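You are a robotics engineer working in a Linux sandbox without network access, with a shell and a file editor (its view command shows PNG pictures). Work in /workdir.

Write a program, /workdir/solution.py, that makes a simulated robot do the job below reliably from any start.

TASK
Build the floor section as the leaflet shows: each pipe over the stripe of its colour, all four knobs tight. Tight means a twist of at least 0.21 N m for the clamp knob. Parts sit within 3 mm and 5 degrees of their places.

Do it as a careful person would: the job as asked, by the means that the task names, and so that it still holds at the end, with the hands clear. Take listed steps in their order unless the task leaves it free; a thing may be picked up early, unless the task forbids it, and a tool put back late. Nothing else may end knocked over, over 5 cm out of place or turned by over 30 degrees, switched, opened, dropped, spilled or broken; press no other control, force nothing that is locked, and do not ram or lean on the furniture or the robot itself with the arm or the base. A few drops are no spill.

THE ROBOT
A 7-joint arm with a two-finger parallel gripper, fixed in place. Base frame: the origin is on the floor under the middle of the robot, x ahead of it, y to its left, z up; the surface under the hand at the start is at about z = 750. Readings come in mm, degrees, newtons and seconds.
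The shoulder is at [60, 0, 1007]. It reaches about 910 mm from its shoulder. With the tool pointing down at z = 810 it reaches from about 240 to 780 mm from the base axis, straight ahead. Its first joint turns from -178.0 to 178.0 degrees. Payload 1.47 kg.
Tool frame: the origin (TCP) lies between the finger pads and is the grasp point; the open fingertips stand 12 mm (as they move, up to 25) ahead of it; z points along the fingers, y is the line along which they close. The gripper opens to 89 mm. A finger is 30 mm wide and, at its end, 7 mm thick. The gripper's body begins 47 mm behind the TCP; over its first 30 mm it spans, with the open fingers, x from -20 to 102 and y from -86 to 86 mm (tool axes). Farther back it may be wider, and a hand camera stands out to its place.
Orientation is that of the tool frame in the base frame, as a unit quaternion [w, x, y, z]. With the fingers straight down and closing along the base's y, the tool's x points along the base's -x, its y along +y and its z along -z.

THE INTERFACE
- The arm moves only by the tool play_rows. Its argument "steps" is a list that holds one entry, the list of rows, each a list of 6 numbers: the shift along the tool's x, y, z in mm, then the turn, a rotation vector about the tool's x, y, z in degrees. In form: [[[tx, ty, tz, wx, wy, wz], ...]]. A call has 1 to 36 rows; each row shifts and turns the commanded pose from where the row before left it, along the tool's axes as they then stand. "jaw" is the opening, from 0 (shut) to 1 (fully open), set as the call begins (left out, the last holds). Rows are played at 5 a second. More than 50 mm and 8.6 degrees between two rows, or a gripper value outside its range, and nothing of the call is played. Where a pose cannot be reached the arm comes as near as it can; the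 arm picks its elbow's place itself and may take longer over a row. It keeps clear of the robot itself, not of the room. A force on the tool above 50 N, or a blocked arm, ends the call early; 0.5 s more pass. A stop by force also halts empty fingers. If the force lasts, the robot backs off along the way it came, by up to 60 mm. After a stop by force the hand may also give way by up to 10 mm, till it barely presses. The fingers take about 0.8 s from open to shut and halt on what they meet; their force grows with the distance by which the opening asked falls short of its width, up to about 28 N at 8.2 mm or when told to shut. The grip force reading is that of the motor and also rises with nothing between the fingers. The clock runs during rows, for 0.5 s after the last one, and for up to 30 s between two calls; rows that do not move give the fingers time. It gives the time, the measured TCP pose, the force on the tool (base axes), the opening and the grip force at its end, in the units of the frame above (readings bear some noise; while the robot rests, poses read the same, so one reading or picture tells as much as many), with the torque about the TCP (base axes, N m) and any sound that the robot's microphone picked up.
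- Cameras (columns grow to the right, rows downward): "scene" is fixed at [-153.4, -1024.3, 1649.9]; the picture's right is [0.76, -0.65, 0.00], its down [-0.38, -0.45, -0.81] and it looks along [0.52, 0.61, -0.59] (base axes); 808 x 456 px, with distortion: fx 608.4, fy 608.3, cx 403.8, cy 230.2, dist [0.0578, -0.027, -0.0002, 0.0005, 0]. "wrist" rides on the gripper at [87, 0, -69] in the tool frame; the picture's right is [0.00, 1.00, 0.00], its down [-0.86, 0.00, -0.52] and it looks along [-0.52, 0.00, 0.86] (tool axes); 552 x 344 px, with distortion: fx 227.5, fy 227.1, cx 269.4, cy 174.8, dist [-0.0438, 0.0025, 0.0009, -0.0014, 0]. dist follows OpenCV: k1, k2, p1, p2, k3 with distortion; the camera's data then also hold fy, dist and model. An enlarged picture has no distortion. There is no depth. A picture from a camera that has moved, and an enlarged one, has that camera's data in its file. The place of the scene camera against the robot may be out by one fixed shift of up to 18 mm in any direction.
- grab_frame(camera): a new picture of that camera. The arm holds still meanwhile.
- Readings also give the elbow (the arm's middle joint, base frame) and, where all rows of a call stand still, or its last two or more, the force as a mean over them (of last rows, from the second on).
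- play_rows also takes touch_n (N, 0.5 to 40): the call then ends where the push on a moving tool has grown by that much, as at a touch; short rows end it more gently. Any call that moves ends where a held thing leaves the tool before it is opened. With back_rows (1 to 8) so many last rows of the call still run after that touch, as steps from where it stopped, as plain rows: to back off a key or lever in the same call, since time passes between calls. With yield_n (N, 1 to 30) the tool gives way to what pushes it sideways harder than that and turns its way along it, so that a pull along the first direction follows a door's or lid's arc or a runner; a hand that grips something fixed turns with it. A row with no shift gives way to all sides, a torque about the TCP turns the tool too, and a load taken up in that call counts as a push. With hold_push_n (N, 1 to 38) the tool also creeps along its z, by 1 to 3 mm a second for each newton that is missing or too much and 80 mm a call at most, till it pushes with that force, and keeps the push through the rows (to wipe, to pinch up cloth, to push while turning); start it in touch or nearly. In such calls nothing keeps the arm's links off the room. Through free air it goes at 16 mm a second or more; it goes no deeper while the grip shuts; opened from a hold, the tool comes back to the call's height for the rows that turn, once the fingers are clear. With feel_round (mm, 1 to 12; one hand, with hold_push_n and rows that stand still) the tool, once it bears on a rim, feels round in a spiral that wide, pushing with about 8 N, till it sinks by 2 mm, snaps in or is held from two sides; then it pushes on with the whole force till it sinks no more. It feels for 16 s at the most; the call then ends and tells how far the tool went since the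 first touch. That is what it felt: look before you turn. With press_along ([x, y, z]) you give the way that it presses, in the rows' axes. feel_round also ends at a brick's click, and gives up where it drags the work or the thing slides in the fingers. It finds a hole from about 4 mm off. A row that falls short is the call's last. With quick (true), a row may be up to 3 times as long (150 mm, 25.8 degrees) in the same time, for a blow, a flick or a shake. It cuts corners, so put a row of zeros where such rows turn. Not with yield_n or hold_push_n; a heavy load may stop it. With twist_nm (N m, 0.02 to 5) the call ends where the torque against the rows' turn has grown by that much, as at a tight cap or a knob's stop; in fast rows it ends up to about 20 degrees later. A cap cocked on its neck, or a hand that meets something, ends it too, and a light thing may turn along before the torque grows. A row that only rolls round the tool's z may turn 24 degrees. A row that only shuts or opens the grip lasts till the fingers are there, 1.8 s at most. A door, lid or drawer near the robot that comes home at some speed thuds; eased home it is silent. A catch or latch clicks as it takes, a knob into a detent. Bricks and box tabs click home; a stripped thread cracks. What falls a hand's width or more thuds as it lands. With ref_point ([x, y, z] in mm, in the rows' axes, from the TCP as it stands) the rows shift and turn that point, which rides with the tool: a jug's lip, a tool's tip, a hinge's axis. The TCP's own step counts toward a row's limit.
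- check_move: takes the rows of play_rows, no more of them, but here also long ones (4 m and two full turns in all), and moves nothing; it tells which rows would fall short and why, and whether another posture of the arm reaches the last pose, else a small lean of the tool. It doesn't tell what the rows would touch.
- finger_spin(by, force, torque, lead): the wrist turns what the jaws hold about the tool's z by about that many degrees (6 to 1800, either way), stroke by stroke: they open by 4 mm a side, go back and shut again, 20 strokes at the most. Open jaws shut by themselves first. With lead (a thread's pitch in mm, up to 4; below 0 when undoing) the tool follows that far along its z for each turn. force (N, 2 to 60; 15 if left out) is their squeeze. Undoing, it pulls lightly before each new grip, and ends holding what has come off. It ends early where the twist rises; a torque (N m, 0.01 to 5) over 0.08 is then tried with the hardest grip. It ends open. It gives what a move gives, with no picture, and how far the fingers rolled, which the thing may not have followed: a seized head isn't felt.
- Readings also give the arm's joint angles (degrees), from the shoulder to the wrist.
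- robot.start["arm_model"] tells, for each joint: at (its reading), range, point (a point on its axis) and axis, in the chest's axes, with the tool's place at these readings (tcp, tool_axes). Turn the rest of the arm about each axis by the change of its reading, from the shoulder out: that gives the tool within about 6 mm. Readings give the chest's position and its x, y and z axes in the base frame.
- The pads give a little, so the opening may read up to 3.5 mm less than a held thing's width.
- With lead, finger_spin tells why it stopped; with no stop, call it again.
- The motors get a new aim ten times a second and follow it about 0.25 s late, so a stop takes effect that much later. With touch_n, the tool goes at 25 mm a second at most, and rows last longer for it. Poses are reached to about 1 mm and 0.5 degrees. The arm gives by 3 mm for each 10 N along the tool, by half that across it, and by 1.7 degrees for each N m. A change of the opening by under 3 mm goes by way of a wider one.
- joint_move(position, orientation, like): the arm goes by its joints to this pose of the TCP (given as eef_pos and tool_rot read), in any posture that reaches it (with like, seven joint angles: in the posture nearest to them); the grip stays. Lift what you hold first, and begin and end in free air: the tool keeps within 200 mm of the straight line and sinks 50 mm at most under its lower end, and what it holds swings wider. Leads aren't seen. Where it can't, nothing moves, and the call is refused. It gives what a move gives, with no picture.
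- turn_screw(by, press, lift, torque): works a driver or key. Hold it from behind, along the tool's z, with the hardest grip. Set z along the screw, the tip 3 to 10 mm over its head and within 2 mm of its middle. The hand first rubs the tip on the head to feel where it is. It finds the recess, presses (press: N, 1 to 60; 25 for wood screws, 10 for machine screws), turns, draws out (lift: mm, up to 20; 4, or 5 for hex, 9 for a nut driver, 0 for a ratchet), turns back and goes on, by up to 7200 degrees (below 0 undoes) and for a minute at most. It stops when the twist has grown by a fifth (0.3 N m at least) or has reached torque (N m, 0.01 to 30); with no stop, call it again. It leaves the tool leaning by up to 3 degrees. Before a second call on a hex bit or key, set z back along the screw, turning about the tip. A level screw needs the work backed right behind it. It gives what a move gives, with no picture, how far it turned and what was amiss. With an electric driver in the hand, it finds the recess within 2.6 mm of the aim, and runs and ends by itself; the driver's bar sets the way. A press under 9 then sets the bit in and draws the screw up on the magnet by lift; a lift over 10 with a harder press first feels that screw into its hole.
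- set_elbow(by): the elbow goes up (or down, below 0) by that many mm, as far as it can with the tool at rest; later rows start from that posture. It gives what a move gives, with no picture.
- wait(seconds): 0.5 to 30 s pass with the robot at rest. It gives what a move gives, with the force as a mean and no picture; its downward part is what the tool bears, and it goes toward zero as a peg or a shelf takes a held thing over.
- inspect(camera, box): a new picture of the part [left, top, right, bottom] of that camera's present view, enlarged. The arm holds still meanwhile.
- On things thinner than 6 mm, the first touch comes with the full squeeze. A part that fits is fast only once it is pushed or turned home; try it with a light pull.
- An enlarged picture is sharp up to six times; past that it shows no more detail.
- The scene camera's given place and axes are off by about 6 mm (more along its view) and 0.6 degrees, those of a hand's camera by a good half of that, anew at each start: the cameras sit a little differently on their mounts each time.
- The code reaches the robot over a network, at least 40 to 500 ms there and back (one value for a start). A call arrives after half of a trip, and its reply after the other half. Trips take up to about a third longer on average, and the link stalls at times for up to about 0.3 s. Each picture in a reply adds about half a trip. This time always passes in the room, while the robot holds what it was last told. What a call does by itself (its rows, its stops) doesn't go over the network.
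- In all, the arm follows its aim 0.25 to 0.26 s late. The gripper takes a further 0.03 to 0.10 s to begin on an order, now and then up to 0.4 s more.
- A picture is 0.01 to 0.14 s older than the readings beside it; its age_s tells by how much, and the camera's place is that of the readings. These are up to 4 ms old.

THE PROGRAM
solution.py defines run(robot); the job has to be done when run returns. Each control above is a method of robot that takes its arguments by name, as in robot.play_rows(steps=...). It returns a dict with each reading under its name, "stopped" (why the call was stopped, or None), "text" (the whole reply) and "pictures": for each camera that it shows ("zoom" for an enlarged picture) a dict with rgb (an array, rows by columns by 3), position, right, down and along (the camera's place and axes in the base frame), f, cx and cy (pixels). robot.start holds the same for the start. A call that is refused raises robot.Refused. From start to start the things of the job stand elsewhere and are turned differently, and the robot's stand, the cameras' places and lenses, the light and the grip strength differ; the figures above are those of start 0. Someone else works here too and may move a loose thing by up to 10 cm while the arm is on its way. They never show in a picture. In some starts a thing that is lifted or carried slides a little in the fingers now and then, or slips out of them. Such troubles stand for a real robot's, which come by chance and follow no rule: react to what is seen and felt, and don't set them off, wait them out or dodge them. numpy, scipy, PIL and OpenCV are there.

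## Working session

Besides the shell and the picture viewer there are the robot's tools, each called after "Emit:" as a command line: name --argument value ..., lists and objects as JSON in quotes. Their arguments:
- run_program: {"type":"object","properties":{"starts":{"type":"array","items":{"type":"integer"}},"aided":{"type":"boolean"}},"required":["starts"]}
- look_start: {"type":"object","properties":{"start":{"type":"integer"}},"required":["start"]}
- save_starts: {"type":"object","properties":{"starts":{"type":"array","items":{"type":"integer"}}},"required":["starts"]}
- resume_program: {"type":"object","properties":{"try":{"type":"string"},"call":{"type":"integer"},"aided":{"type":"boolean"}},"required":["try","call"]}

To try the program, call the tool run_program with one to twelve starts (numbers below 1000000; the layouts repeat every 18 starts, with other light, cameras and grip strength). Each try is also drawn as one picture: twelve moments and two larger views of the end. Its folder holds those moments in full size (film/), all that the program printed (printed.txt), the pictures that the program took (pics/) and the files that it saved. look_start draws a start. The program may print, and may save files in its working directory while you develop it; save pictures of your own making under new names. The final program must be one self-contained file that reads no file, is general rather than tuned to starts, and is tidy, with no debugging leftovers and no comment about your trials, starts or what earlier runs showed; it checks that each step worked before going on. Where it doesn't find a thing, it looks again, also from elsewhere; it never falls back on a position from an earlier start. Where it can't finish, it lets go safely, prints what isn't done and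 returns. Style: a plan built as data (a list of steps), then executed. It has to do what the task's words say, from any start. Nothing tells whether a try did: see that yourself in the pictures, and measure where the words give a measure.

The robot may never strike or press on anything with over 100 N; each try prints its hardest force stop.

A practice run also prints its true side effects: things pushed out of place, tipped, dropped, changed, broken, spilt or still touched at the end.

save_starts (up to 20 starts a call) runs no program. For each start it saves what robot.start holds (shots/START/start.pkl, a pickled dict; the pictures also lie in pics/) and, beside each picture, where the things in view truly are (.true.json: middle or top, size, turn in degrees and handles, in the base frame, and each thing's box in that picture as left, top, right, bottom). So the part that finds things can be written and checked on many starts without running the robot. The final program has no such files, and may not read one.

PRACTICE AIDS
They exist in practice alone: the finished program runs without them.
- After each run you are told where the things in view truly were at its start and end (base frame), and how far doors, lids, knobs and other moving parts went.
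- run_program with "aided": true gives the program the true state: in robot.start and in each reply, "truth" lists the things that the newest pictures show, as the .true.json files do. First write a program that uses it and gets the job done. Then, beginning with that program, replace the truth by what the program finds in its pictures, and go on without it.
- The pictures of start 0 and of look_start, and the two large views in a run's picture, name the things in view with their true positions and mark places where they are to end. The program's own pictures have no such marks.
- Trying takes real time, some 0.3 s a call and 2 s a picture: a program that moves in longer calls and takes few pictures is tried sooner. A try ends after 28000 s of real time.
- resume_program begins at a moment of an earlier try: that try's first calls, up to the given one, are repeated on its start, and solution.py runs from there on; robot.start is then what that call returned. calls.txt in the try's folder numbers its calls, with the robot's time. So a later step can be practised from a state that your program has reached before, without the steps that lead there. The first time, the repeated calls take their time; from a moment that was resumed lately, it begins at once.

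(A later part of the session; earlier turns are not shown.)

```bash
cd /workdir; cat src/40_scene.py
```

```text
# ----------------------------------------------------------------------------- what is known of the table

PLAY = 2.0  # how far from its place a part is accepted


class Scene:
    def __init__(self, shoulder):
        self.base = None      # the pose of the base's top face
        self.floor = TABLE
        self.table_colour = None
        self.table_outline = None  # the lines round a convex area that is surely table
        self.leaflet = []     # boxes
        self.fixtures = []    # boxes
        self.taken = []       # boxes round spots that were seen not to be bare
        self.loose = []       # parts
        self.built = {}       # for each step that is done its part, with the pose in the base's axes
        self.refuted = []     # parts that a closer look or a grip did not bear out
        self.missed = []      # tool poses at which a grip failed
        self.column = [Box(frame(shoulder), (-68, -68, -300), (68, 68, -70)),
                       Box(frame(shoulder), (-75, -100, -70), (75, 100, 70))]

    def set_leaflet(self, pose, margin):
        """The leaflet leans back on its stand; the pose is that of its lower edge."""
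        wide = 210 + margin
        self.leaflet = [Box(pose @ frame(rotation=turn([0, 30, 0])), (-margin, -wide, 0), (60, wide, 300 + margin)),
                        Box(pose, (70, -wide, 0), (400, wide, 120)), Box(pose, (150, -wide, 0), (400, wide, 265))]

    def section(self):
        """Boxes round the base, its studs and what is built on it."""
        if self.base is None:
            return []
        boxes = [Box(self.base, (-150, -95, -BASE_THICKNESS), (150, 95, 0))]
        for x, y in STUDS:
            boxes += [Box(self.base, (x - r, y - r, 0), (x + r, y + r, top)) for r, top in ((4, STUD_HEIGHT), (7, 7))]
        return boxes + [part.kind.box(self.base @ part.pose) for part in self.built.values()]

    def section_look(self):
        return Look(BASE.lines + [line.placed(part.pose) for part in self.built.values() if not part.kind.look.either
                                  for line in part.kind.look.lines])

    def levels(self, kind):
        """The heights at which a part of that kind is apt to lie flat."""
        return [self.floor] + [self.base[2, 3]] * (max(kind.size) < 100)

    def level_under(self, point):
        on_base = (np.abs(apply(inverse(self.base), point)[..., :2]) < [150, 95]).all(axis=-1)
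        return np.where(on_base, self.base[2, 3], self.floor)

    def boxes(self, *without):
        return self.leaflet + self.fixtures + self.section() + [part.box() for part in self.loose if part not in without]

    def of_kind(self, kind):
        return [part for part in self.loose if part.kind is kind]

    def missing(self, kind):
        return KIT[kind] - sum(part.kind is kind for part in [*self.built.values(), *self.loose])

    def add_missing(self, views, chart, kinds=KIT):
        for kind in filter(self.missing, kinds):
            self.loose += Finder(views, self).find(kind, chart, self.missing(kind))

    def review(self, views, chart):
        """Brings what is known of the chart's area up to date with the views."""
        known = [part for part in self.loose if chart.covers(part.pose)]
        fit = locate(views, self.section_look(), self.base, [6, 6, 0, 0, 0, 2], [1.5, 1.5, 1, 1, 1, 1], screens=self.boxes())
        if fit.support > 0.6 and fit.count > 300:
            self.base = fit.pose
        for part in known:
            fit = Finder(views, self, part).refit(part)
            if fit.count > 40 and fit.support < 0.7:
                self.loose.remove(part)
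            elif fit.count > 40:
                part.pose = fit.pose
        self.add_missing(views, chart)
        if chart.covers(self.base) and not any(map(self.missing, KIT)):
            self.review_built(views)
            self.add_missing(views, chart)

    def review_built(self, views):
        """Pipes and guards can be knocked out of their seats; those count as loose again, and so do the guards on such a pipe."""
        for step in [step for step in self.built if step.kind in (RED_PIPE, BLUE_PIPE, GUARD)]:
            part = self.built.pop(step)
            fit = self.seat_fit(step, views)
            if fit.count < 100 or (fit.support > 0.45 and self.in_place(step, fit.pose, 1.5 * PLAY)):
                self.built[step] = part
        if any(map(self.missing, (RED_PIPE, BLUE_PIPE))):
            self.loose += [Part(GUARD, self.base @ self.built.pop(step).pose) for step in list(self.built) if step.kind is GUARD]

    def seat_fit(self, step, views, *without):
        swing, stride = {KNOB: (30, 4), DOWEL: (0, 1)}.get(step.kind, (3, 1))
        return locate(views, step.kind.look.anywhere(), self.base @ step.seat, [6, 6, 0, 0, 0, swing], [0.75, 0.75, 1, 1, 1, stride],
                      screens=self.boxes(*without))

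    def in_place(self, step, pose, play):
        seat = self.base @ step.seat
        askew = 0 if step.kind.round else abs(wrap(yaw_of(pose) - yaw_of(seat), 180))
        return apart(pose, seat) < play and askew < 1.5 * play and abs(pose[2, 3] - seat[2, 3]) < 3 and pose[2, 2] > 0.995

    def free_spots(self, part, chain, rest, room, most=8):
        """Poses on the table near the part, turned as `rest` but for their yaw, with about so much room all round."""
        boxes = self.boxes(part) + self.taken + self.column + [Box(self.base, (-190, -115, -30), (190, 115, 0))]
        half = np.divide(part.kind.size, 2)
        outline = apply(rest, shell(-half, half, 20))
        places = [np.array([x, y, self.floor - outline[:, 2].min()]) for x in range(200, 800, 20) for y in range(-600, 700, 20)]
        places = sorted((place for place in places if 280 < chain.radius(place) < 660),
                        key=lambda place: length(place - part.pose[:3, 3]))
        yaws = [0] if part.kind.round and abs(rest[2, 2]) > 0.9 else range(0, 180, 15)
        spots = []
        for gap in (room, room * 0.7, room * 0.5):
            for place in np.array(places)[clearance(np.array(places), boxes, gap) >= gap]:
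                for pose in (level(place, yaw) for yaw in yaws):
                    points = apply(pose, outline)
                    if (not any(apart(pose, spot) < 50 and abs(wrap(yaw_of(pose) - yaw_of(spot), 180)) < 40 for spot in spots)
                            and apart(pose, part.pose) > 20 and self.surely_table(points)
                            and clearance(points, boxes, gap).min() >= gap):
                        spots.append(pose)
                if len(spots) >= most:
                    return spots
        return spots

    def surely_table(self, points):
        return bool((points[:, :2] @ self.table_outline[:, :2].T + self.table_outline[:, 2] < 0).all())


# ----------------------------------------------------------------------------- planning grips and ways

TILTS = (0, 10, -10, 20, -20, 30, -30, 40, 50, 60)
RELEASE = 6  # the fingers let go by opening this much wider than the part


@dataclass
class Grip:
    pose: np.ndarray  # of the tool, in the part's axes
    roll: np.ndarray  # the turn of that pose round a pipe while it is taken
    width: float
    opening: float
    cost: float

    def on(self, part_pose):
        return part_pose @ self.roll @ self.pose


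@dataclass
class Move:
    part: Part
    grip: Grip
    target: np.ndarray
    cost: float


def way_out(pose):
    """The steepest way up that keeps to the plane of the pads."""
    return unit(UP - pose[:3, 1] * pose[2, 1])


def grips(part, scene):
    """All the ways to take hold of the part from above, as it rests."""
    kind, axes = part.kind, part.pose[:3, :3]
    rising = int(np.abs(axes[2]).argmax())
    up, height, fallen = np.eye(3)[rising] * np.sign(axes[2, rising]), kind.size[rising], axes[2, 2] < 0.7
    depth, lengthwise = (max(kind.depth, 20), kind.ends or kind.offsets) if fallen else (kind.depth, kind.offsets)
    if kind.round and rising == 2:
        sides = [(turn([0, 0, yaw])[:, 0], kind.size[0], (0,)) for yaw in range(0, 360, 15)]
    else:
        sides = [(np.eye(3)[along] * sign, kind.size[across], lengthwise if kind.size[along] == max(kind.size) else (0, 9, -9))
                 for along, across in itertools.permutations({0, 1, 2} - {rising}) if kind.size[across] <= 80
                 for sign in (1, -1)]
    sunk = min(depth * 0.4, height / 2) if height > 16 else height / 2  # the middle of the touch, under the top
    under = scene.level_under(part.pose[:3, 3]) + 1
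    for (along, width, offsets), tilt, spare, roll in itertools.product(sides, TILTS, (14, 7), kind.rolls):
        rotation = np.c_[along, np.cross(along, up), -up] @ turn([0, tilt, 0])
        tips = np.vstack([corners(*block) for block in finger_blocks(width)[:4]])
        for rank, offset in enumerate(offsets):
            touch = along * offset + up * (height / 2 - sunk)
            pose = frame(touch - rotation[:, 2] * (tip_length(width) - depth + sunk), rotation)
            pose = shifted(pose, up * np.clip(under - apply(part.pose @ pose, tips)[:, 2].min(), 0, 20))
            cost = max(tilt, -1.5 * tilt) / 10 + (tilt != 0) + rank + (14 - spare) / 5 + 3 * (width > 60) + abs(roll) / 12
            cost += 6 * sum(abs((part.pose @ pose)[:3, 1] @ missed[:3, 1]) > 0.9 and apart(part.pose @ pose, missed) < 15
                            for missed in scene.missed)
            yield Grip(pose, frame(rotation=turn([roll, 0, 0])), width, min(width + spare, FULL_OPENING), cost)


class Planner:
    """Finds grips, viewpoints and ways that the arm reaches and that keep clear of what is known."""

    def __init__(self, chain, scene):
        self.chain, self.scene = chain, scene
        self.load = np.zeros((0, 3))  # points on the part in the hand, in tool axes

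    def raised(self, pose):
        """The pose, lifted till hand and load pass over what is under them and round about."""
        scene = self.scene
        points = apply(pose, np.vstack([self.load, HAND_CORNERS]))
        tall = [part.box() for part in scene.loose if part.box().high[2] > scene.floor + 70]
        if scene.base is not None:
            tall.append(Box(scene.base, (-160, -95, 0), (160, 95, STUD_HEIGHT + 3)))
        needed = np.full(len(points), scene.floor + 85)
        for box in tall:
            beside = np.linalg.norm(np.maximum(np.maximum(box.low - points, points - box.high)[:, :2], 0), axis=1)
            needed = np.maximum(needed, box.high[2] + 22 - np.maximum(beside - 35, 0))
        return shifted(pose, UP * max(0.0, (needed - points[:, 2]).max()))

    def arm_is_clear(self, joints):
        elbow, wrist = self.chain.forward(joints)[1][3:5]
        return clearance(np.linspace(elbow, wrist, 8), self.scene.leaflet, 70).min() >= 70

    def strain(self, pose, opening, boxes):
        """The cost of coming down to the pose: infinite if it is out of reach or the hand would touch anything."""
        tips, rest = (apply(pose, points) for points in hand_points(opening))
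        if tips[:, 2].min() < self.scene.floor - 0.5 or rest[:, 2].min() < self.scene.floor + 6:
            return math.inf
        tip_gap, gap = 6.0, 12.0
        for back, rise in ((0, 0), (20, 0), (20, 25), (20, 70)):
            shift = way_out(pose) * back + UP * rise
            tip_gap, gap = clearance(tips + shift, boxes, tip_gap).min(), clearance(rest + shift, boxes, gap).min()
            if tip_gap < 0.5 or gap < 3.5:
                return math.inf
        joints = self.chain.solve(pose)
        if joints is None or not self.arm_is_clear(joints) or self.chain.solve(self.raised(pose), joints) is None:
            return math.inf
        return (joints[6] / 110) ** 2 + (6 - tip_gap) / 3 + (12 - gap) / 4

    def cover(self, part, without=None):
        """A part that would be lifted along with this one, or None."""
        scene = self.scene
        bars = [Part(bar.kind, scene.base @ bar.pose) for bar in scene.built.values() if bar.kind.size[0] >= 300]
        return next((other for other in scene.loose + bars if other not in (part, without) and part.lies_under(other.box())), None)

    def best_move(self, part, targets, drop=0.0, straight=False, without=None):
        """The best grip that takes the part to one of the targets, or None. `straight`: the hand ends upright."""
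        boxes = self.scene.boxes(part, without) + self.scene.column
        if self.cover(part, without) or not len(targets):
            return None
        best, known, targets = None, {}, np.array(targets)
        for grip in sorted(grips(part, self.scene), key=lambda grip: grip.cost):
            if best and grip.cost >= best.cost - 1:
                break
            ends = targets @ grip.pose + np.outer(np.eye(4)[2], np.eye(4)[3]) * drop
            fit = np.flatnonzero((-ends[:, 2, 2] > (0.999 if straight else 0.45)) & (np.abs(ends[:, 2, 1]) < 0.6))
            cost = grip.cost + self.strain(grip.on(part.pose), grip.opening, boxes + [part.box(-3)]) if len(fit) else math.inf
            for i in fit if cost < (best.cost if best else math.inf) else ():
                key = (np.round(ends[i], 2) + 0.0).tobytes()
                if key not in known:
                    known[key] = self.strain(ends[i], grip.width + RELEASE, boxes) + 4 * abs(ends[i, 2, 1])
                if cost + known[key] < (best.cost if best else math.inf):
                    best = Move(part, grip, targets[i], cost + known[key])
        return best

    def can_grip(self, part, boxes, most=math.inf):
        """Whether the boxes leave a grip on the part that costs no more than that."""
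        return any(grip.cost + self.strain(grip.on(part.pose), grip.opening, boxes) < most
                   for grip in grips(part, self.scene) if grip.cost < most)

    def way_round(self, part):
        """A move to a free spot: upright, or else to a rest from which the next move rights it."""
        kind, scene = part.kind, self.scene
        upright = [spot @ turn_by for spot in scene.free_spots(part, self.chain, AS_IT_IS, 45) for turn_by in kind.turns()]
        move = self.best_move(part, upright)
        if move or part.upright() or not self.can_grip(part, scene.boxes(part)):
            return move
        as_now = frame(rotation=flattened(part.pose)[:3, :3])
        for rest in [turned(kind.stopover)] * bool(kind.stopover) + [as_now]:
            for spot in scene.free_spots(part, self.chain, rest, 100, 12):
                targets = [spot @ turned([0, 0, yaw]) @ rest @ turn_by for turn_by in ([AS_IT_IS] if rest is as_now else kind.turns())
                           for yaw in range(0, 360, 90 if kind.round else 180)]
                move = self.best_move(part, targets)
                if not move:
                    break
                if rest is as_now or self.best_move(Part(kind, move.target), upright, without=part):
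                    return move
        return None

    def blocker(self, part):
        """A loose part that lies on this one, or but for which it could be gripped; or None."""
        scene = self.scene
        if self.cover(part) in scene.loose:
            return self.cover(part)
        others = sorted(scene.loose, key=lambda other: other.box().distance(part.box().corners).min())
        return next((other for other in others[:5] if other is not part and self.can_grip(part, scene.boxes(part, other))), None)

    def air(self, pose):
        """How far hand and load are from the tall things."""
        points = apply(pose, np.vstack([self.load, hand_points(0)[0][::5], *hand_points(60)]))
        return clearance(points, self.scene.leaflet + self.scene.column).min()

    def viewpoint(self, target, distance, heading, aslant=0):
        """A pose from which the camera looks down on the target, `aslant` degrees off the vertical; or None."""
        bearing = self.chain.bearing(target)
        options = itertools.product((heading, bearing, bearing - 50, bearing + 50), range(-24, 49, 8), (19, 8, 30), (1, 0.8))

        def cost(option):
            way, tilt, slant, share = option
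            return (abs(wrap(way - heading)) / 50 + abs(slant - tilt - aslant) / 12 + abs(tilt) / 16
                    + abs(slant - 19) / 5 + 10 * (1 - share))

        for way, tilt, slant, share in sorted(options, key=cost):
            rotation = pointing(way, tilt)
            ray = rotation @ turn([0, -slant, 0])[:, 2]
            pose = self.raised(frame(target - ray * distance * share - rotation @ CAMERA, rotation))
            joints = self.chain.solve(pose) if self.air(pose) > 20 else None
            if joints is not None and abs(joints[6]) < 160 and self.arm_is_clear(joints):
                return pose
        return None

    def route(self, start, goal):
        """Rows from one raised pose to another, swinging round the robot and, if need be, drawing in on the way."""
        first, last = self.chain.polar(start), self.chain.polar(goal)
        gap = min(15, self.air(start) - 2, self.air(goal) - 2)
        ahead = self.chain.bearing(self.scene.leaflet[0].pose[:3, 3]) if self.scene.leaflet else 0
        for aside, (inner, outer) in itertools.product((0, 8, 16), ((0, 999), (0, 660), (300, 560), (340, 460), (340, 380))):
            wide = [end + np.eye(6)[1] * aside * np.sign(end[1] - ahead) * (end[0] > outer) for end in (first, last)]
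            stops = [first, wide[0], *(np.r_[np.clip(end[0], inner, outer), end[1:]] for end in wide), wide[1], last]
            path, joints = [start], None
            for a, b in zip(stops, stops[1:]):
                change = b - a
                way = length([change[0], math.radians(change[1]) * max(a[0], b[0]), change[2]])
                count = math.ceil(max(way / 44, (abs(change[1] + change[3]) + length(change[4:])) / 7.5) - 1e-6)
                for i in range(1, count + 1):
                    path += between(path[-1], self.raised(self.chain.from_polar(a + change * i / count)), 49, 8.4)
            for pose in path[1:-1]:
                joints = self.chain.solve(pose, joints)
                if joints is None or self.air(pose) < gap or not self.arm_is_clear(joints):
                    break
            else:
                return path[1:]
        raise Trouble("there is no clear way for the hand")
```

```bash
cd /workdir; cat src/50_rig.py
```

```text
# ----------------------------------------------------------------------------- moving and looking

class Rig:
    """The arm with its camera and with what it holds."""

    def __init__(self, robot):
        self.robot, self.arm = robot, Arm(robot)
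        self.scene = Scene(self.arm.chain.shoulder)
        self.planner = Planner(self.arm.chain, self.scene)
        picture = robot.start["pictures"]["wrist"]
        self.frame_size = np.array(picture["rgb"].shape[1::-1])
        self.mount_error = np.zeros(6)
        self.mount = frame(CAMERA, self.arm.pose[:3, :3].T @ camera_axes(picture))
        self.focal, self.centre = picture["f"], np.array([picture["cx"], picture["cy"]])
        self.held = None  # a part, with its pose in the tool's axes

    def hold(self, part):
        self.held = part
        half = np.divide(part.kind.size, 2) if part else None
        self.planner.load = apply(part.pose, shell(-half, half, 20)) if part else np.zeros((0, 3))

    def free_move(self, rows, opening=None):
        if rows and not self.arm.play(rows, opening):
            raise Trouble(self.arm.stopped)
        if self.held and self.arm.opening < 3:
            raise Trouble("the fingers are empty")

    def rise(self):
        """Straight up to where the hand may travel."""
        arm = self.arm
        if self.planner.raised(arm.aim)[2, 3] > arm.aim[2, 3] + 1:
            way = UP if self.held else way_out(arm.aim)
            loose, clear = shifted(arm.aim, way * 6), shifted(arm.aim, way * 20)
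            self.free_move(between(arm.aim, loose, 3) + [clear] + between(clear, self.planner.raised(clear), 30))
        if not arm.aim_known or abs(arm.joints[2]) > 25:
            arm.jump(arm.aim)

    def travel(self, goal, opening=None):
        """To the raised pose above the goal, where the hand comes to rest."""
        self.rise()
        goal = self.planner.raised(goal)
        self.free_move(self.planner.route(self.arm.aim, goal) + [goal] * 2, opening)

    def lower(self, goal, guarded, force=4.0):
        """Down to the goal, feeling for a touch over the last `guarded` mm. Tells how far above it a touch came, or 0."""
        arm = self.arm
        gate = shifted(goal, way_out(goal) * np.clip(arm.aim[2, 3] - goal[2, 3], 0, min(guarded, 20)))
        above = frame([*gate[:2, 3], min(arm.aim[2, 3], goal[2, 3] + guarded)], goal[:3, :3])
        if arm.aim[2, 3] > above[2, 3] + 1:
            self.free_move(between(arm.aim, above, 25))
        rows = [pose for a, b in ((arm.aim, above), (above, gate), (gate, goal)) for pose in between(a, b, 4, 1)]
        if not arm.play(rows, touch_n=force) and "force on the tool" not in arm.stopped:
            raise Trouble(arm.stopped)
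        return arm.pose[2, 3] - goal[2, 3] if arm.stopped else 0.0

    def press(self, z, force):
        """Straight down to the height z or to a touch, slowly at first."""
        arm = self.arm
        end = frame([*arm.aim[:2, 3], z], arm.aim[:3, :3])
        slow = shifted(arm.aim, -UP * min(7.5, arm.aim[2, 3] - z))
        if not arm.play(between(arm.aim, slow, 1.5) + between(slow, end, 3), touch_n=force) and "force on the tool" not in arm.stopped:
            raise Trouble(arm.stopped)

    def shoot(self, points, bare=True):
        """An enlarged picture of the points; with `bare`, the fingers and their load are blanked out."""
        seen = apply(inverse(self.arm.pose @ self.mount), points)
        spots = np.clip(seen[:, :2] / np.maximum(seen[:, 2:], 1) * self.focal + self.centre, 0, self.frame_size)
        low, high = spots.min(axis=0) - 4, spots.max(axis=0) + 4
        size = self.frame_size * np.clip(((high - low) / self.frame_size).max(), 1 / 6, 1)
        corner = np.clip((low + high - size) / 2, 0, self.frame_size - size)
        reply = self.robot.inspect(camera="wrist", box=[int(value) for value in (*corner, *(corner + size))])
        picture = reply["pictures"]["zoom"]
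        tool = frame(self.arm.pose[:3, 3], camera_axes(picture) @ self.mount[:3, :3].T)
        view = View(dict(picture, position=apply(tool, CAMERA)), self.mount_error)  # in the frame of the arm's readings
        view.tool = tool
        if bare:
            for low, high in finger_blocks(self.arm.opening):
                view.blank(apply(view.tool, corners(np.subtract(low, 1.5), np.add(high, 1.5))))
            if self.held:
                view.blank(apply(view.tool, self.held.box(3).corners))
        return view

    def look(self, points, distance, heading=None, aslant=0):
        """Goes where the camera sees the points from that distance and takes a picture; None if it can't."""
        middle = (points.min(axis=0) + points.max(axis=0)) / 2
        heading = self.arm.chain.bearing(middle) if heading is None else heading
        pose = self.planner.viewpoint(middle, distance, heading, aslant)
        if pose is None:
            return None
        self.travel(pose)
        return self.shoot(points)

    def look_over(self, place, distance, headings, aslant=0):
        """Wide views round a place, from these sides."""
        views, patch = [], ring(distance * 0.44, np.clip(place[2], self.scene.floor + 15, self.scene.floor + 60), place[:2])
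        for heading in headings:
            try:
                views.append(self.look(patch, distance, heading, aslant))
            except Trouble as trouble:
                print(f"a view is left out: {trouble}")
        return [view for view in views if view]

    def look_round(self, place, distance):
        """Views of a place from straight above and from four sides."""
        bearing, side = self.arm.chain.bearing(place), 1 if self.arm.chain.polar(self.arm.aim)[3] < 0 else -1
        views = self.look_over(place, distance, bearing - side * np.array([140, 55]), 22)
        views += self.look_over(place, distance, [bearing])
        return views + self.look_over(place, distance, bearing + side * np.array([55, 140]), 22)


# ----------------------------------------------------------------------------- the survey

def viewing_distance(kind):
    return max(200, 1.2 * kind.size[0] + 20)


def calibrate(views, base):
    """The error of the camera's mount and the pose of the base that fit all the views which show the base."""
    fits = [(view, locate([view], BASE, base, [14, 14, 0, 0, 0, 2], [1.5, 1.5, 1, 1, 1, 1], freedom=[9, 9, 9, 0, 0, 3]))
            for view in views]
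    fits = [(view, fit.pose) for view, fit in fits if fit.count > 150 and fit.support > 0.7]
    if len(fits) < 3:
        raise Trouble("too few views show the base")
    error = np.zeros(6)

    def errors(values, traces):
        for view in views:
            view.correct(values[:6])
        pose = nudged(base, np.r_[values[6:8], 0, 0, 0, values[8]])
        return np.concatenate([misfit(view, pose, traced) + values[9] for (view, _), traced in zip(fits, traces)]
                              + [values[:3] / 3, values[3:6] / 0.35])

    for reach in (1.5, 1, 1):
        traces = [trace(view, BASE, pose, reach) for view, pose in fits]
        values = least_squares(errors, np.r_[error, np.zeros(4)], args=(traces,), loss="soft_l1", f_scale=0.5).x
        if np.median(np.abs(errors(values, traces))) > 0.5:
            raise Trouble("the views of the base do not agree")
        error, base = values[:6], nudged(base, np.r_[values[6:8], 0, 0, 0, values[8]])
        fits = [(view, base) for view, _ in fits]
    return error, base


class Surveyor:
    """Finds the base, the leaflet and the loose parts."""

    def __init__(self, rig):
        self.rig, self.scene = rig, rig.scene
        self.rounds = 0

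    def begin(self):
        rig, arm, scene = self.rig, self.rig.arm, self.scene
        rig.free_move(between(arm.aim, frame([*arm.aim[:2, 3], TABLE + 350], arm.aim[:3, :3]), 45))
        arm.jump(frame([400, 20, TABLE + 365], pointing(0, 12)))
        views = [self.find_base()]
        self.find_leaflet()
        views += rig.look_over(scene.base[:3, 3] - 11 * UP, 260, arm.chain.bearing(scene.base[:3, 3]) + np.array([115, -115, 0]))
        self.feel_base()
        self.calibrate_camera(views)
        views += self.table_views()
        self.calibrate_camera(views)
        self.take_stock(views)

    def find_base(self):
        top = TABLE + BASE_THICKNESS
        for place in np.array([(470, 20, top), (470, 200, top), (470, -200, top), (580, 0, top), (360, 0, top)]):
            for view in self.rig.look_over(place, 430, [0]):
                fits = [locate([view], STRIPES, pose, [5, 5, 0, 0, 0, 2], [1] * 6, freedom=[9, 9, 9, 0, 0, 3])
                        for pose in Chart([view], place[:2] - 260, place[:2] + 260).matches(STRIPES, top, 360, 5)]
                best = max(fits, key=lambda fit: fit.support * (fit.count > 220), default=None)
                if best and best.support > 0.7:
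                    self.scene.base = level([*best.pose[:2, 3], top], yaw_of(best.pose))
                    return view
        raise Trouble("the base is not to be seen")

    def find_leaflet(self):
        """The leaflet stands behind the base; till it is seen, that whole strip is kept clear of."""
        scene = self.scene
        guess = level([scene.base[0, 3] + 150, scene.base[1, 3], TABLE])
        scene.set_leaflet(shifted(guess, [20, 0, 0]), 60)
        for distance in (400, 470):
            view = self.rig.look(apply(guess, LEAFLET.bodies[0] * [1, 1.4, 1]), distance, 0)
            fit = view and locate([view], LEAFLET, guess, [70, 110, 0, 0, 0, 16], [6, 6, 1, 1, 1, 2],
                                  freedom=[30, 30, 8, 0, 3, 10])
            if fit and fit.support > 0.35:
                scene.set_leaflet(level([*fit.pose[:2, 3], TABLE], yaw_of(fit.pose)), 6)
                return

    def feel_base(self):
        """Finds the height of the base, and so that of the table, by a touch."""
        rig, scene = self.rig, self.scene
        bearing = rig.arm.chain.bearing(scene.base[:3, 3])
        touch = frame(scene.base[:3, 3] + UP * (tip_length(0) - 12), pointing(bearing + wrap(yaw_of(scene.base) - bearing, 90)))
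        rig.travel(touch, 0)
        if not rig.lower(touch, 26, 3):
            raise Trouble("the base is not felt where it is seen")
        scene.base[2, 3] = rig.arm.pose[2, 3] - tip_length(0)
        scene.floor = scene.base[2, 3] - BASE_THICKNESS

    def calibrate_camera(self, views):
        self.rig.mount_error, self.scene.base = calibrate(views, self.scene.base)

    def table_views(self):
        """Looks over the whole table within reach, each time from somewhat different places."""
        scene, chain, middle = self.scene, self.rig.arm.chain, self.scene.base[1, 3]
        share, farther = [(0, 0), (0.5, 60), (-0.3, -50)][self.rounds % 3]
        self.rounds += 1
        views = []
        for radius, reach, count, heading in ((680, -54, 8, 0), (460, 62, 7, 0), (250, -60, 5, 100)):
            for bearing in np.linspace(reach, -reach, count) + share * 2 * reach / count + middle / 12:
                place = chain.from_polar([radius + farther, bearing, scene.floor, 0, 0, 0])[:3, 3]
                if clearance(place[None], scene.leaflet)[0] > 20:
                    views += self.rig.look_over(place, 340, [bearing + heading])
        return views

    def table_chart(self, views, screens):
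        middle = self.scene.base[1, 3]
        return Chart(views, (150, middle - 660), (880, middle + 680), screens)

    def take_stock(self, views):
        scene = self.scene
        chart = self.table_chart(views, scene.leaflet)
        colours = np.concatenate([view.colour(chart.cells(scene.floor)[::5, ::5]).reshape(-1, 3) for view in views])
        scene.table_colour = np.nanmedian(colours - colours.mean(axis=1, keepdims=True), axis=0)
        scene.add_missing(views, chart, [RED_PIPE, BLUE_PIPE])
        for blocks, lines in FIXTURES:
            scene.fixtures += Finder(views, scene).fixture(blocks, lines, self.table_chart(views, scene.boxes()))
        scene.add_missing(views, chart)
        self.confirm()
        scene.table_outline = ConvexHull(np.vstack([box.corners[:, :2] for box in scene.boxes()[len(scene.leaflet):]])).equations

    def look_again(self, place, distance):
        views = self.rig.look_round(place, distance)
        self.scene.review(views, Chart(views, place[:2] - 0.75 * distance, place[:2] + 0.75 * distance, self.scene.leaflet))

    def confirm(self):
        """Finds anew, from closer by, the parts that have fallen over or were not seen clearly."""
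        scene = self.scene
        for _ in range(6):
            part = next((part for part in scene.loose if not part.sure), None)
            if part is None:
                return
            scene.loose.remove(part)
            self.look_again(part.pose[:3, 3], min(viewing_distance(part.kind) + 20, 350))
            found = [other for other in scene.of_kind(part.kind) if apart(other.pose, part.pose) < 60]
            for other in found:
                other.sure = True
            scene.refuted += [] if found else [part]

    def search(self, place, distance=330):
        """Looks at all that lies round a place."""
        self.look_again(place, distance)
        self.confirm()

    def hunt(self, kind):
        """Looks for a part of that kind round the base and then all over the table."""
        scene = self.scene
        for x in (-90, 90):
            self.search(apply(scene.base, [x, 0, 0]), 280)
            if scene.of_kind(kind):
                return
        views = self.table_views()
        scene.review(views, self.table_chart(views, scene.leaflet))
        self.confirm()

    def track_base(self):
        """Fits the base anew as seen from here. If it isn't where it was, it is sought round about (then False)."""
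        scene = self.scene
        look, view = scene.section_look(), self.rig.shoot(scene.section()[0].corners)
        fit = locate([view], look, scene.base, [4, 4, 0, 0, 0, 2], [1, 1, 1, 1, 1, 0.5], screens=scene.boxes())
        if fit.support < 0.45 or fit.count < 40:
            views = self.rig.look_over(scene.base[:3, 3], 400, [-70, 70])
            for spans, steps in (([120, 120, 0, 0, 0, 36], [5, 5, 1, 1, 1, 2]), ([4, 4, 0, 0, 0, 2], [1, 1, 1, 1, 1, 0.5])):
                fit = locate(views, look, scene.base, spans, steps, screens=scene.section())
                former, scene.base = scene.base, fit.pose
            if fit.support < 0.45:
                scene.base = former
                raise Trouble("the base is not to be made out")
            return False
        scene.base = fit.pose
        return True
```

```bash
cd /workdir; cat src/60_build.py
```

```text
# ----------------------------------------------------------------------------- building

ATTEMPTS = 12      # for each step
PITCH = 1.25       # of the studs' thread
TIGHT = 0.32       # N m, with a margin over what the task asks
PECKS = [(0, 0), (1.1, 0), (-1.1, 0), (0, 1.1), (0, -1.1), (2.2, 0), (-2.2, 0)]  # along and across the pads
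SLIDES = [(0, 0), (3, 0), (6, 0), (0, 4), (0, -4), (3, 4), (3, -4), (0, 9), (0, -9)]  # of a part in the fingers: down, round


def squared(pose, kind):
    """The pose of a part in the tool after the pads have centred it and turned it parallel to themselves."""
    rotation = pose[:3, :3]
    if not (kind.round and abs(rotation[1, 2]) < 0.3):
        across = rotation[:, np.abs(rotation[1]).argmax()]
        rotation = turn(np.degrees(np.cross(across * np.sign(across[1]), [0, 1, 0]))) @ rotation
    return frame(pose[:3, 3] * [1, 0, 1], rotation)


class Builder:
    """Carries out a plan. Each action of a step is a method, which raises Trouble where it goes wrong."""

    def __init__(self, robot):
        self.rig = Rig(robot)
        self.arm, self.scene, self.planner = self.rig.arm, self.rig.scene, self.rig.planner
        self.surveyor = Surveyor(self.rig)
        self.failures = (Trouble, robot.Refused)
        self.passed = set()  # the steps done that seat no part
        self.origin = None   # the pose that the held part was taken from

    def undone(self, plan):
        return [step for step in plan if step not in self.scene.built and step not in self.passed]

    def execute(self, plan):
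        """Works at the first step that is not done, for as long as there is one and it has attempts left."""
        attempts = collections.Counter()
        while self.undone(plan) and attempts[step := self.undone(plan)[0]] < ATTEMPTS:
            attempts[step] += 1
            try:
                getattr(self, step.action)(step)
            except self.failures as trouble:
                print(f"{step.action} {step.name}: {trouble}")
                self.recover(step)
            if step not in self.undone(plan):
                print(f"{step.action} {step.name}: done")

    # ---- choosing a part

    def fit(self, step):
        """Seats a part for the step, or else makes one move that must come before that."""
        scene, kind = self.scene, step.kind
        if not scene.of_kind(kind):
            self.surveyor.hunt(kind)
        parts = sorted(scene.of_kind(kind), key=lambda part: apart(part.pose, scene.base))
        if not parts:
            raise Trouble("no such part is to be seen")
        for part in parts:
            if scene.in_place(step, part.pose, PLAY):
                scene.loose.remove(part)
                return self.check_seat(step)
        if self.make_room(step):
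            return None
        near = Box(scene.base, (-170, -115, -30), (170, 115, 200))
        parts = [part for part in parts if near.distance(part.pose[:3, 3]) < 0] or parts
        seats, moves = [scene.base @ step.seat @ turn_by for turn_by in kind.turns()], []
        for part in parts:
            moves += filter(None, [self.planner.best_move(part, seats, kind.drop, kind is KNOB)])
            if moves and moves[-1].cost < 4:
                break
        return self.seat(step, min(moves, key=lambda move: move.cost)) if moves else self.shift(parts)

    def make_room(self, step):
        """Moves aside a part that would be hemmed in once this step is done. True if there was one."""
        scene, planner = self.scene, self.planner
        coming = step.kind.box(scene.base @ step.seat)
        for part in scene.loose:
            if (part.kind is not step.kind and coming.distance(part.box().corners).min() < 200
                    and not planner.can_grip(part, scene.section() + [coming], 6) and planner.can_grip(part, scene.section(), 6)):
                move = planner.way_round(part)
                if move:
                    self.move_aside(move)
                    return True
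        return False

    def shift(self, parts):
        """Sets one of the parts, or else one that is in their way, down on a free spot."""
        for part in itertools.chain(parts, filter(None, map(self.planner.blocker, parts))):
            move = self.planner.way_round(part)
            if move:
                return self.move_aside(move)
        self.doubt(parts[0], "the hand can't get at the part")

    def doubt(self, part, reason):
        """Gives up what is known of the part, looks for it anew and ends the attempt."""
        self.scene.loose.remove(part)
        self.scene.refuted.append(part)
        self.surveyor.search(part.pose[:3, 3])
        raise Trouble(reason)

    def move_aside(self, move):
        self.check_bare(move.part, move.target)
        self.take(move)
        self.set_down(move.target)

    def check_bare(self, part, spot):
        half = np.divide(part.kind.size, 2) + 10
        patch = apply(spot, shell(-half, half, 4)) * [1, 1, 0] + UP * self.scene.floor
        view = self.rig.look(patch, 1.3 * viewing_distance(part.kind))
        if view:
            patch = patch[~hidden(view.eye, patch, self.scene.boxes())]
            if len(patch) and table_like(view.colour(patch) - view.brightness() - self.scene.table_colour) > 0.97:
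                return
        self.scene.taken.append(part.kind.box(spot))
        raise Trouble("the spot chosen for a new grip is not bare")

    # ---- taking and letting go

    def aim_at(self, move):
        """The tool's pose for the grip, after a fresh look at the part; None if it isn't seen there."""
        part, pose = move.part, move.grip.on(move.part.pose)
        view = self.rig.look(part.box(8).corners, viewing_distance(part.kind), yaw_of(pose))
        if view is None:
            return pose
        fit = Finder([view], self.scene, part).refit(part)
        self.debug = fit
        if fit.count < 12:
            return pose
        if fit.support < 0.5:
            return None
        if part.kind.round and abs(part.pose[2, 2]) > 0.9:
            fit.pose[:3, :3] = part.pose[:3, :3]
        part.pose = fit.pose
        return move.grip.on(part.pose)

    def take(self, move):
        rig, arm, scene = self.rig, self.arm, self.scene
        part, grip, kind = move.part, move.grip, move.part.kind
        pose = self.aim_at(move)
        if pose is None:
            self.doubt(part, "the part is not where it was seen before")
        rig.travel(pose, grip.opening)
        short = rig.lower(pose, max(kind.depth + 20, scene.floor + 95 - pose[2, 3]))
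        if short > 3:
            scene.missed.append(pose)
            self.doubt(part, f"the hand touched something {short:.0f} mm above the grip")
        arm.grip(0)
        if abs(arm.opening - grip.width) > 3.5:
            scene.missed.append(pose)
            closed_at = arm.opening
            arm.grip(grip.opening)
            self.doubt(part, f"the fingers closed to {closed_at:.0f} mm, not to {grip.width:.0f}")
        scene.loose.remove(part)
        self.origin = part.pose
        rig.hold(Part(kind, squared(inverse(arm.pose) @ part.pose, kind)))
        rig.rise()

    def check_hold(self, beside=np.zeros((0, 3))):
        """Sees how the part sits in the fingers now. Gives the view, which also shows the points `beside`."""
        rig, held, kind = self.rig, self.rig.held, self.rig.held.kind
        points = apply(self.arm.pose, np.clip(held.box(8).corners, [-45, -60, -60], [105, 60, 60]))
        view = rig.shoot(np.vstack([points, beside]), bare=False)
        fingers = [Box(view.tool, np.subtract(low, 1), np.add(high, 1)) for low, high in finger_blocks(self.arm.opening)]
        pose, axes = view.tool @ held.pose, view.tool[:3, :3]
        pads = apply(view.tool, [0, 0, tip_length(self.arm.opening) - kind.depth / 2])
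        fits = [settle([view], kind.look.anywhere(), shifted(nudged(pose, np.eye(6)[4] * angle, axes, pads), -UP * sag),
                       [0.1, 0.2, 3, 0, 2, 0], 1.5, axes, fingers, pads) for sag, angle in SLIDES]
        fit = max(fits, key=lambda fit: fit.support + 0.12 * (fit is fits[0]))
        self.debug = (fits[0], fit, fit is not fits[0])
        if fit.support < 0.45:
            raise Trouble("the part is not to be made out in the fingers")
        rig.hold(Part(kind, inverse(view.tool) @ fit.pose))
        return view

    def let_go(self):
        self.arm.grip(min(self.arm.opening + 1 + RELEASE, FULL_OPENING))
        self.rig.hold(None)
        self.rig.rise()

    def set_down(self, spot):
        """Puts the held part down at the spot. Unless it stands upright there, it is looked at anew."""
        rig, held = self.rig, self.rig.held
        goal = spot @ inverse(held.pose)
        rig.travel(goal)
        short = rig.lower(shifted(goal, -3 * UP), 40, 2)
        placed = frame([*(self.arm.pose @ held.pose)[:2, 3], spot[2, 3]], spot[:3, :3])
        self.scene.loose.append(Part(held.kind, placed, spot[2, 2] > 0.995 and short < 8))
        self.let_go()
        self.surveyor.confirm()

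    def recover(self, step=None):
        """Gets the hand free and clear after a failed attempt, and looks for a part that it has lost."""
        rig, arm, lately = self.rig, self.arm, self.arm.lately
        for remedy in (self.put_back, self.put_down_here):
            try:
                if rig.held:
                    arm.play([arm.aim] * 3)
                if rig.held and arm.opening < 3:
                    self.find_lost(step, lately @ rig.held.pose)
                elif rig.held:
                    remedy()
                return rig.rise()
            except self.failures as trouble:
                print(f"while getting clear: {trouble}")
                lately = arm.lately
        return None

    def put_back(self):
        self.scene.missed.append(self.origin @ inverse(self.rig.held.pose))
        self.set_down(self.origin)

    def put_down_here(self):
        held = self.rig.held
        below = self.arm.aim[2, 3] - apply(self.arm.aim, np.vstack([self.planner.load, HAND_CORNERS]))[:, 2].min()
        self.rig.press(self.scene.floor + below, 2)
        self.scene.loose.append(Part(held.kind, self.arm.pose @ held.pose, False))
        self.let_go()
        self.surveyor.confirm()

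    def find_lost(self, step, pose):
        """Looks for the part that left the fingers at about that pose: in its seat, under the pose, where it was taken."""
        kind = self.rig.held.kind
        self.rig.hold(None)
        lost = self.scene.missing(kind)
        if step and step.kind is kind and kind is not KNOB and apart(pose, self.scene.base @ step.seat) < 15:
            return self.check_seat(step)
        for place in (pose[:3, 3] * [1, 1, 0], self.origin[:3, 3]):
            if self.scene.missing(kind) >= lost:
                self.surveyor.search(place)
        return None

    # ---- seating

    def seat(self, step, move):
        variant = inverse(self.scene.base) @ move.target
        self.take(move)
        self.insert(step, variant)
        if step.kind is not KNOB:
            self.let_go()
            self.check_seat(step)
        elif self.screw_down():
            self.scene.built[step] = Part(KNOB, step.seat)
        else:
            self.surveyor.search((self.scene.base @ step.seat)[:3, 3], 220)
            raise Trouble("the knob does not take on its thread")

    def insert(self, step, variant):
        """Brings the held part over its seat and down into it."""
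        rig, arm, scene, kind = self.rig, self.arm, self.scene, step.kind
        for _ in range(3):
            rig.travel(scene.base @ variant @ inverse(rig.held.pose))
            if not self.surveyor.track_base():
                continue
            seat, target = scene.base @ step.seat, scene.base @ variant
            view = self.check_hold()
            if kind is DOWEL:
                hover = shifted(target @ inverse(rig.held.pose), UP * (kind.entry + 20))
                rig.free_move(between(arm.aim, hover, 25) + [hover] * 2)
                view = self.check_hold(apply(seat, ring(12, 0)))
                hole = locate([view], HOLE, seat, [3, 3, 0, 0, 0, 0], [0.5] * 6, screens=[kind.box(view.tool @ rig.held.pose)])
                self.debug = (hole, seat)
                if hole.support > 0.6 and hole.count > 12:
                    target = shifted(target, hole.pose[:3, 3] - seat[:3, 3])
            if self.peck(target @ inverse(rig.held.pose), kind):
                return
        raise Trouble("it does not go in")

    def peck(self, goal, kind):
        """Presses the held part down at the goal and, where it is blocked, a little to each side. True once it is in."""
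        rig, arm = self.rig, self.arm
        hover, axes = shifted(goal, UP * (kind.entry + 4)), turn([0, 0, yaw_of(goal)])
        if rig.lower(hover, 12) > 2:
            return False
        for offset in PECKS:
            spot = shifted(hover, axes @ [*offset, 0])
            if any(offset):
                rig.free_move(between(arm.aim, frame([*arm.aim[:2, 3], hover[2, 3]], arm.aim[:3, :3]), 5))
            arm.home_in(spot)
            rig.press(goal[2, 3] + (kind is KNOB) * 5 - 2, 7)
            gap = arm.pose[2, 3] - goal[2, 3]
            if kind is not KNOB and 1.5 < gap < kind.entry - 1:
                rig.press(goal[2, 3] - 2, 9)
                gap = arm.pose[2, 3] - goal[2, 3]
            self.note(f"peck {offset} gap {gap:.1f}")
            if gap <= max(kind.drop + 1.3, 6):
                return True
        return False

    def note(self, text):
        pass

    def check_seat(self, step):
        """Looks at the part in the step's seat. If it is out of place it counts as loose again."""
        scene, kind = self.scene, step.kind
        part = Part(kind, scene.base @ step.seat)
        scene.loose.append(part)
        for heading in yaw_of(self.arm.aim) + np.array([0, 90, -90]):
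            view = self.rig.look(part.box(8).corners, viewing_distance(kind), heading)
            self.surveyor.track_base()
            fit = scene.seat_fit(step, [view] if view else [], part)
            if fit.support >= 0.6:
                break
        if fit.support < 0.6:
            self.doubt(part, "the part is not to be seen in its place")
        part.pose = fit.pose
        if not scene.in_place(step, fit.pose, PLAY * (2 if kind in (DOWEL, JOIST, BATTEN, KNOB) else 1)):
            raise Trouble(f"the part sits {apart(fit.pose, scene.base @ step.seat):.1f} mm from its place")
        scene.loose.remove(part)
        scene.built[step] = Part(kind, step.seat if kind.round else inverse(scene.base) @ fit.pose)

    # ---- the knobs and the last look

    def screw_down(self):
        """Spins the knob under the hand till it is tight. True if the twist rose to the torque."""
        self.rig.hold(None)
        for _ in range(5):
            self.arm.spin(by=1440, lead=PITCH, torque=TIGHT)
            tight = "torque asked for" in self.arm.text
            if tight:
                break
        self.rig.rise()
        return tight

    def tighten(self, step):
        """Tries a knob again, now that the whole section has settled under all four."""
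        rig, scene = self.rig, self.scene
        fitted = next(other for other in scene.built if other.name == step.name)
        knob = scene.built.pop(fitted)
        try:
            part = Part(KNOB, scene.base @ knob.pose)
            move = self.planner.best_move(part, [part.pose], straight=True)
            pose = move and self.aim_at(move)
        finally:
            scene.built[fitted] = knob
        if pose is None:
            self.surveyor.track_base()
            raise Trouble("the knob is not to be seen or reached")
        rig.travel(pose, move.grip.opening)
        if rig.lower(pose, 20) > 3:
            scene.missed.append(pose)
            raise Trouble("the hand touched something above the knob")
        self.arm.home_in(pose)
        self.arm.grip(0)
        if not self.screw_down():
            raise Trouble("the twist does not rise")
        self.passed.add(step)

    def inspect(self, step):
        """Looks the whole section over. What is out of its seat becomes a step to do again."""
        seated = len(self.scene.built)
        self.surveyor.search(self.scene.base[:3, 3] + 60 * UP)
        if len(self.scene.built) == seated:
            self.passed.add(step)


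def run(robot):
    builder, plan = Builder(robot), leaflet_plan()
    try:
        builder.surveyor.begin()
        builder.execute(plan)
        builder.recover()
        builder.arm.move(shifted(builder.arm.aim, 40 * UP))
    except builder.failures as trouble:
        print(trouble)
    undone = ", ".join(f"{step.action} {step.name}" for step in builder.undone(plan))
    print(f"Not done: {undone}" if undone else "The floor section is built.")
```

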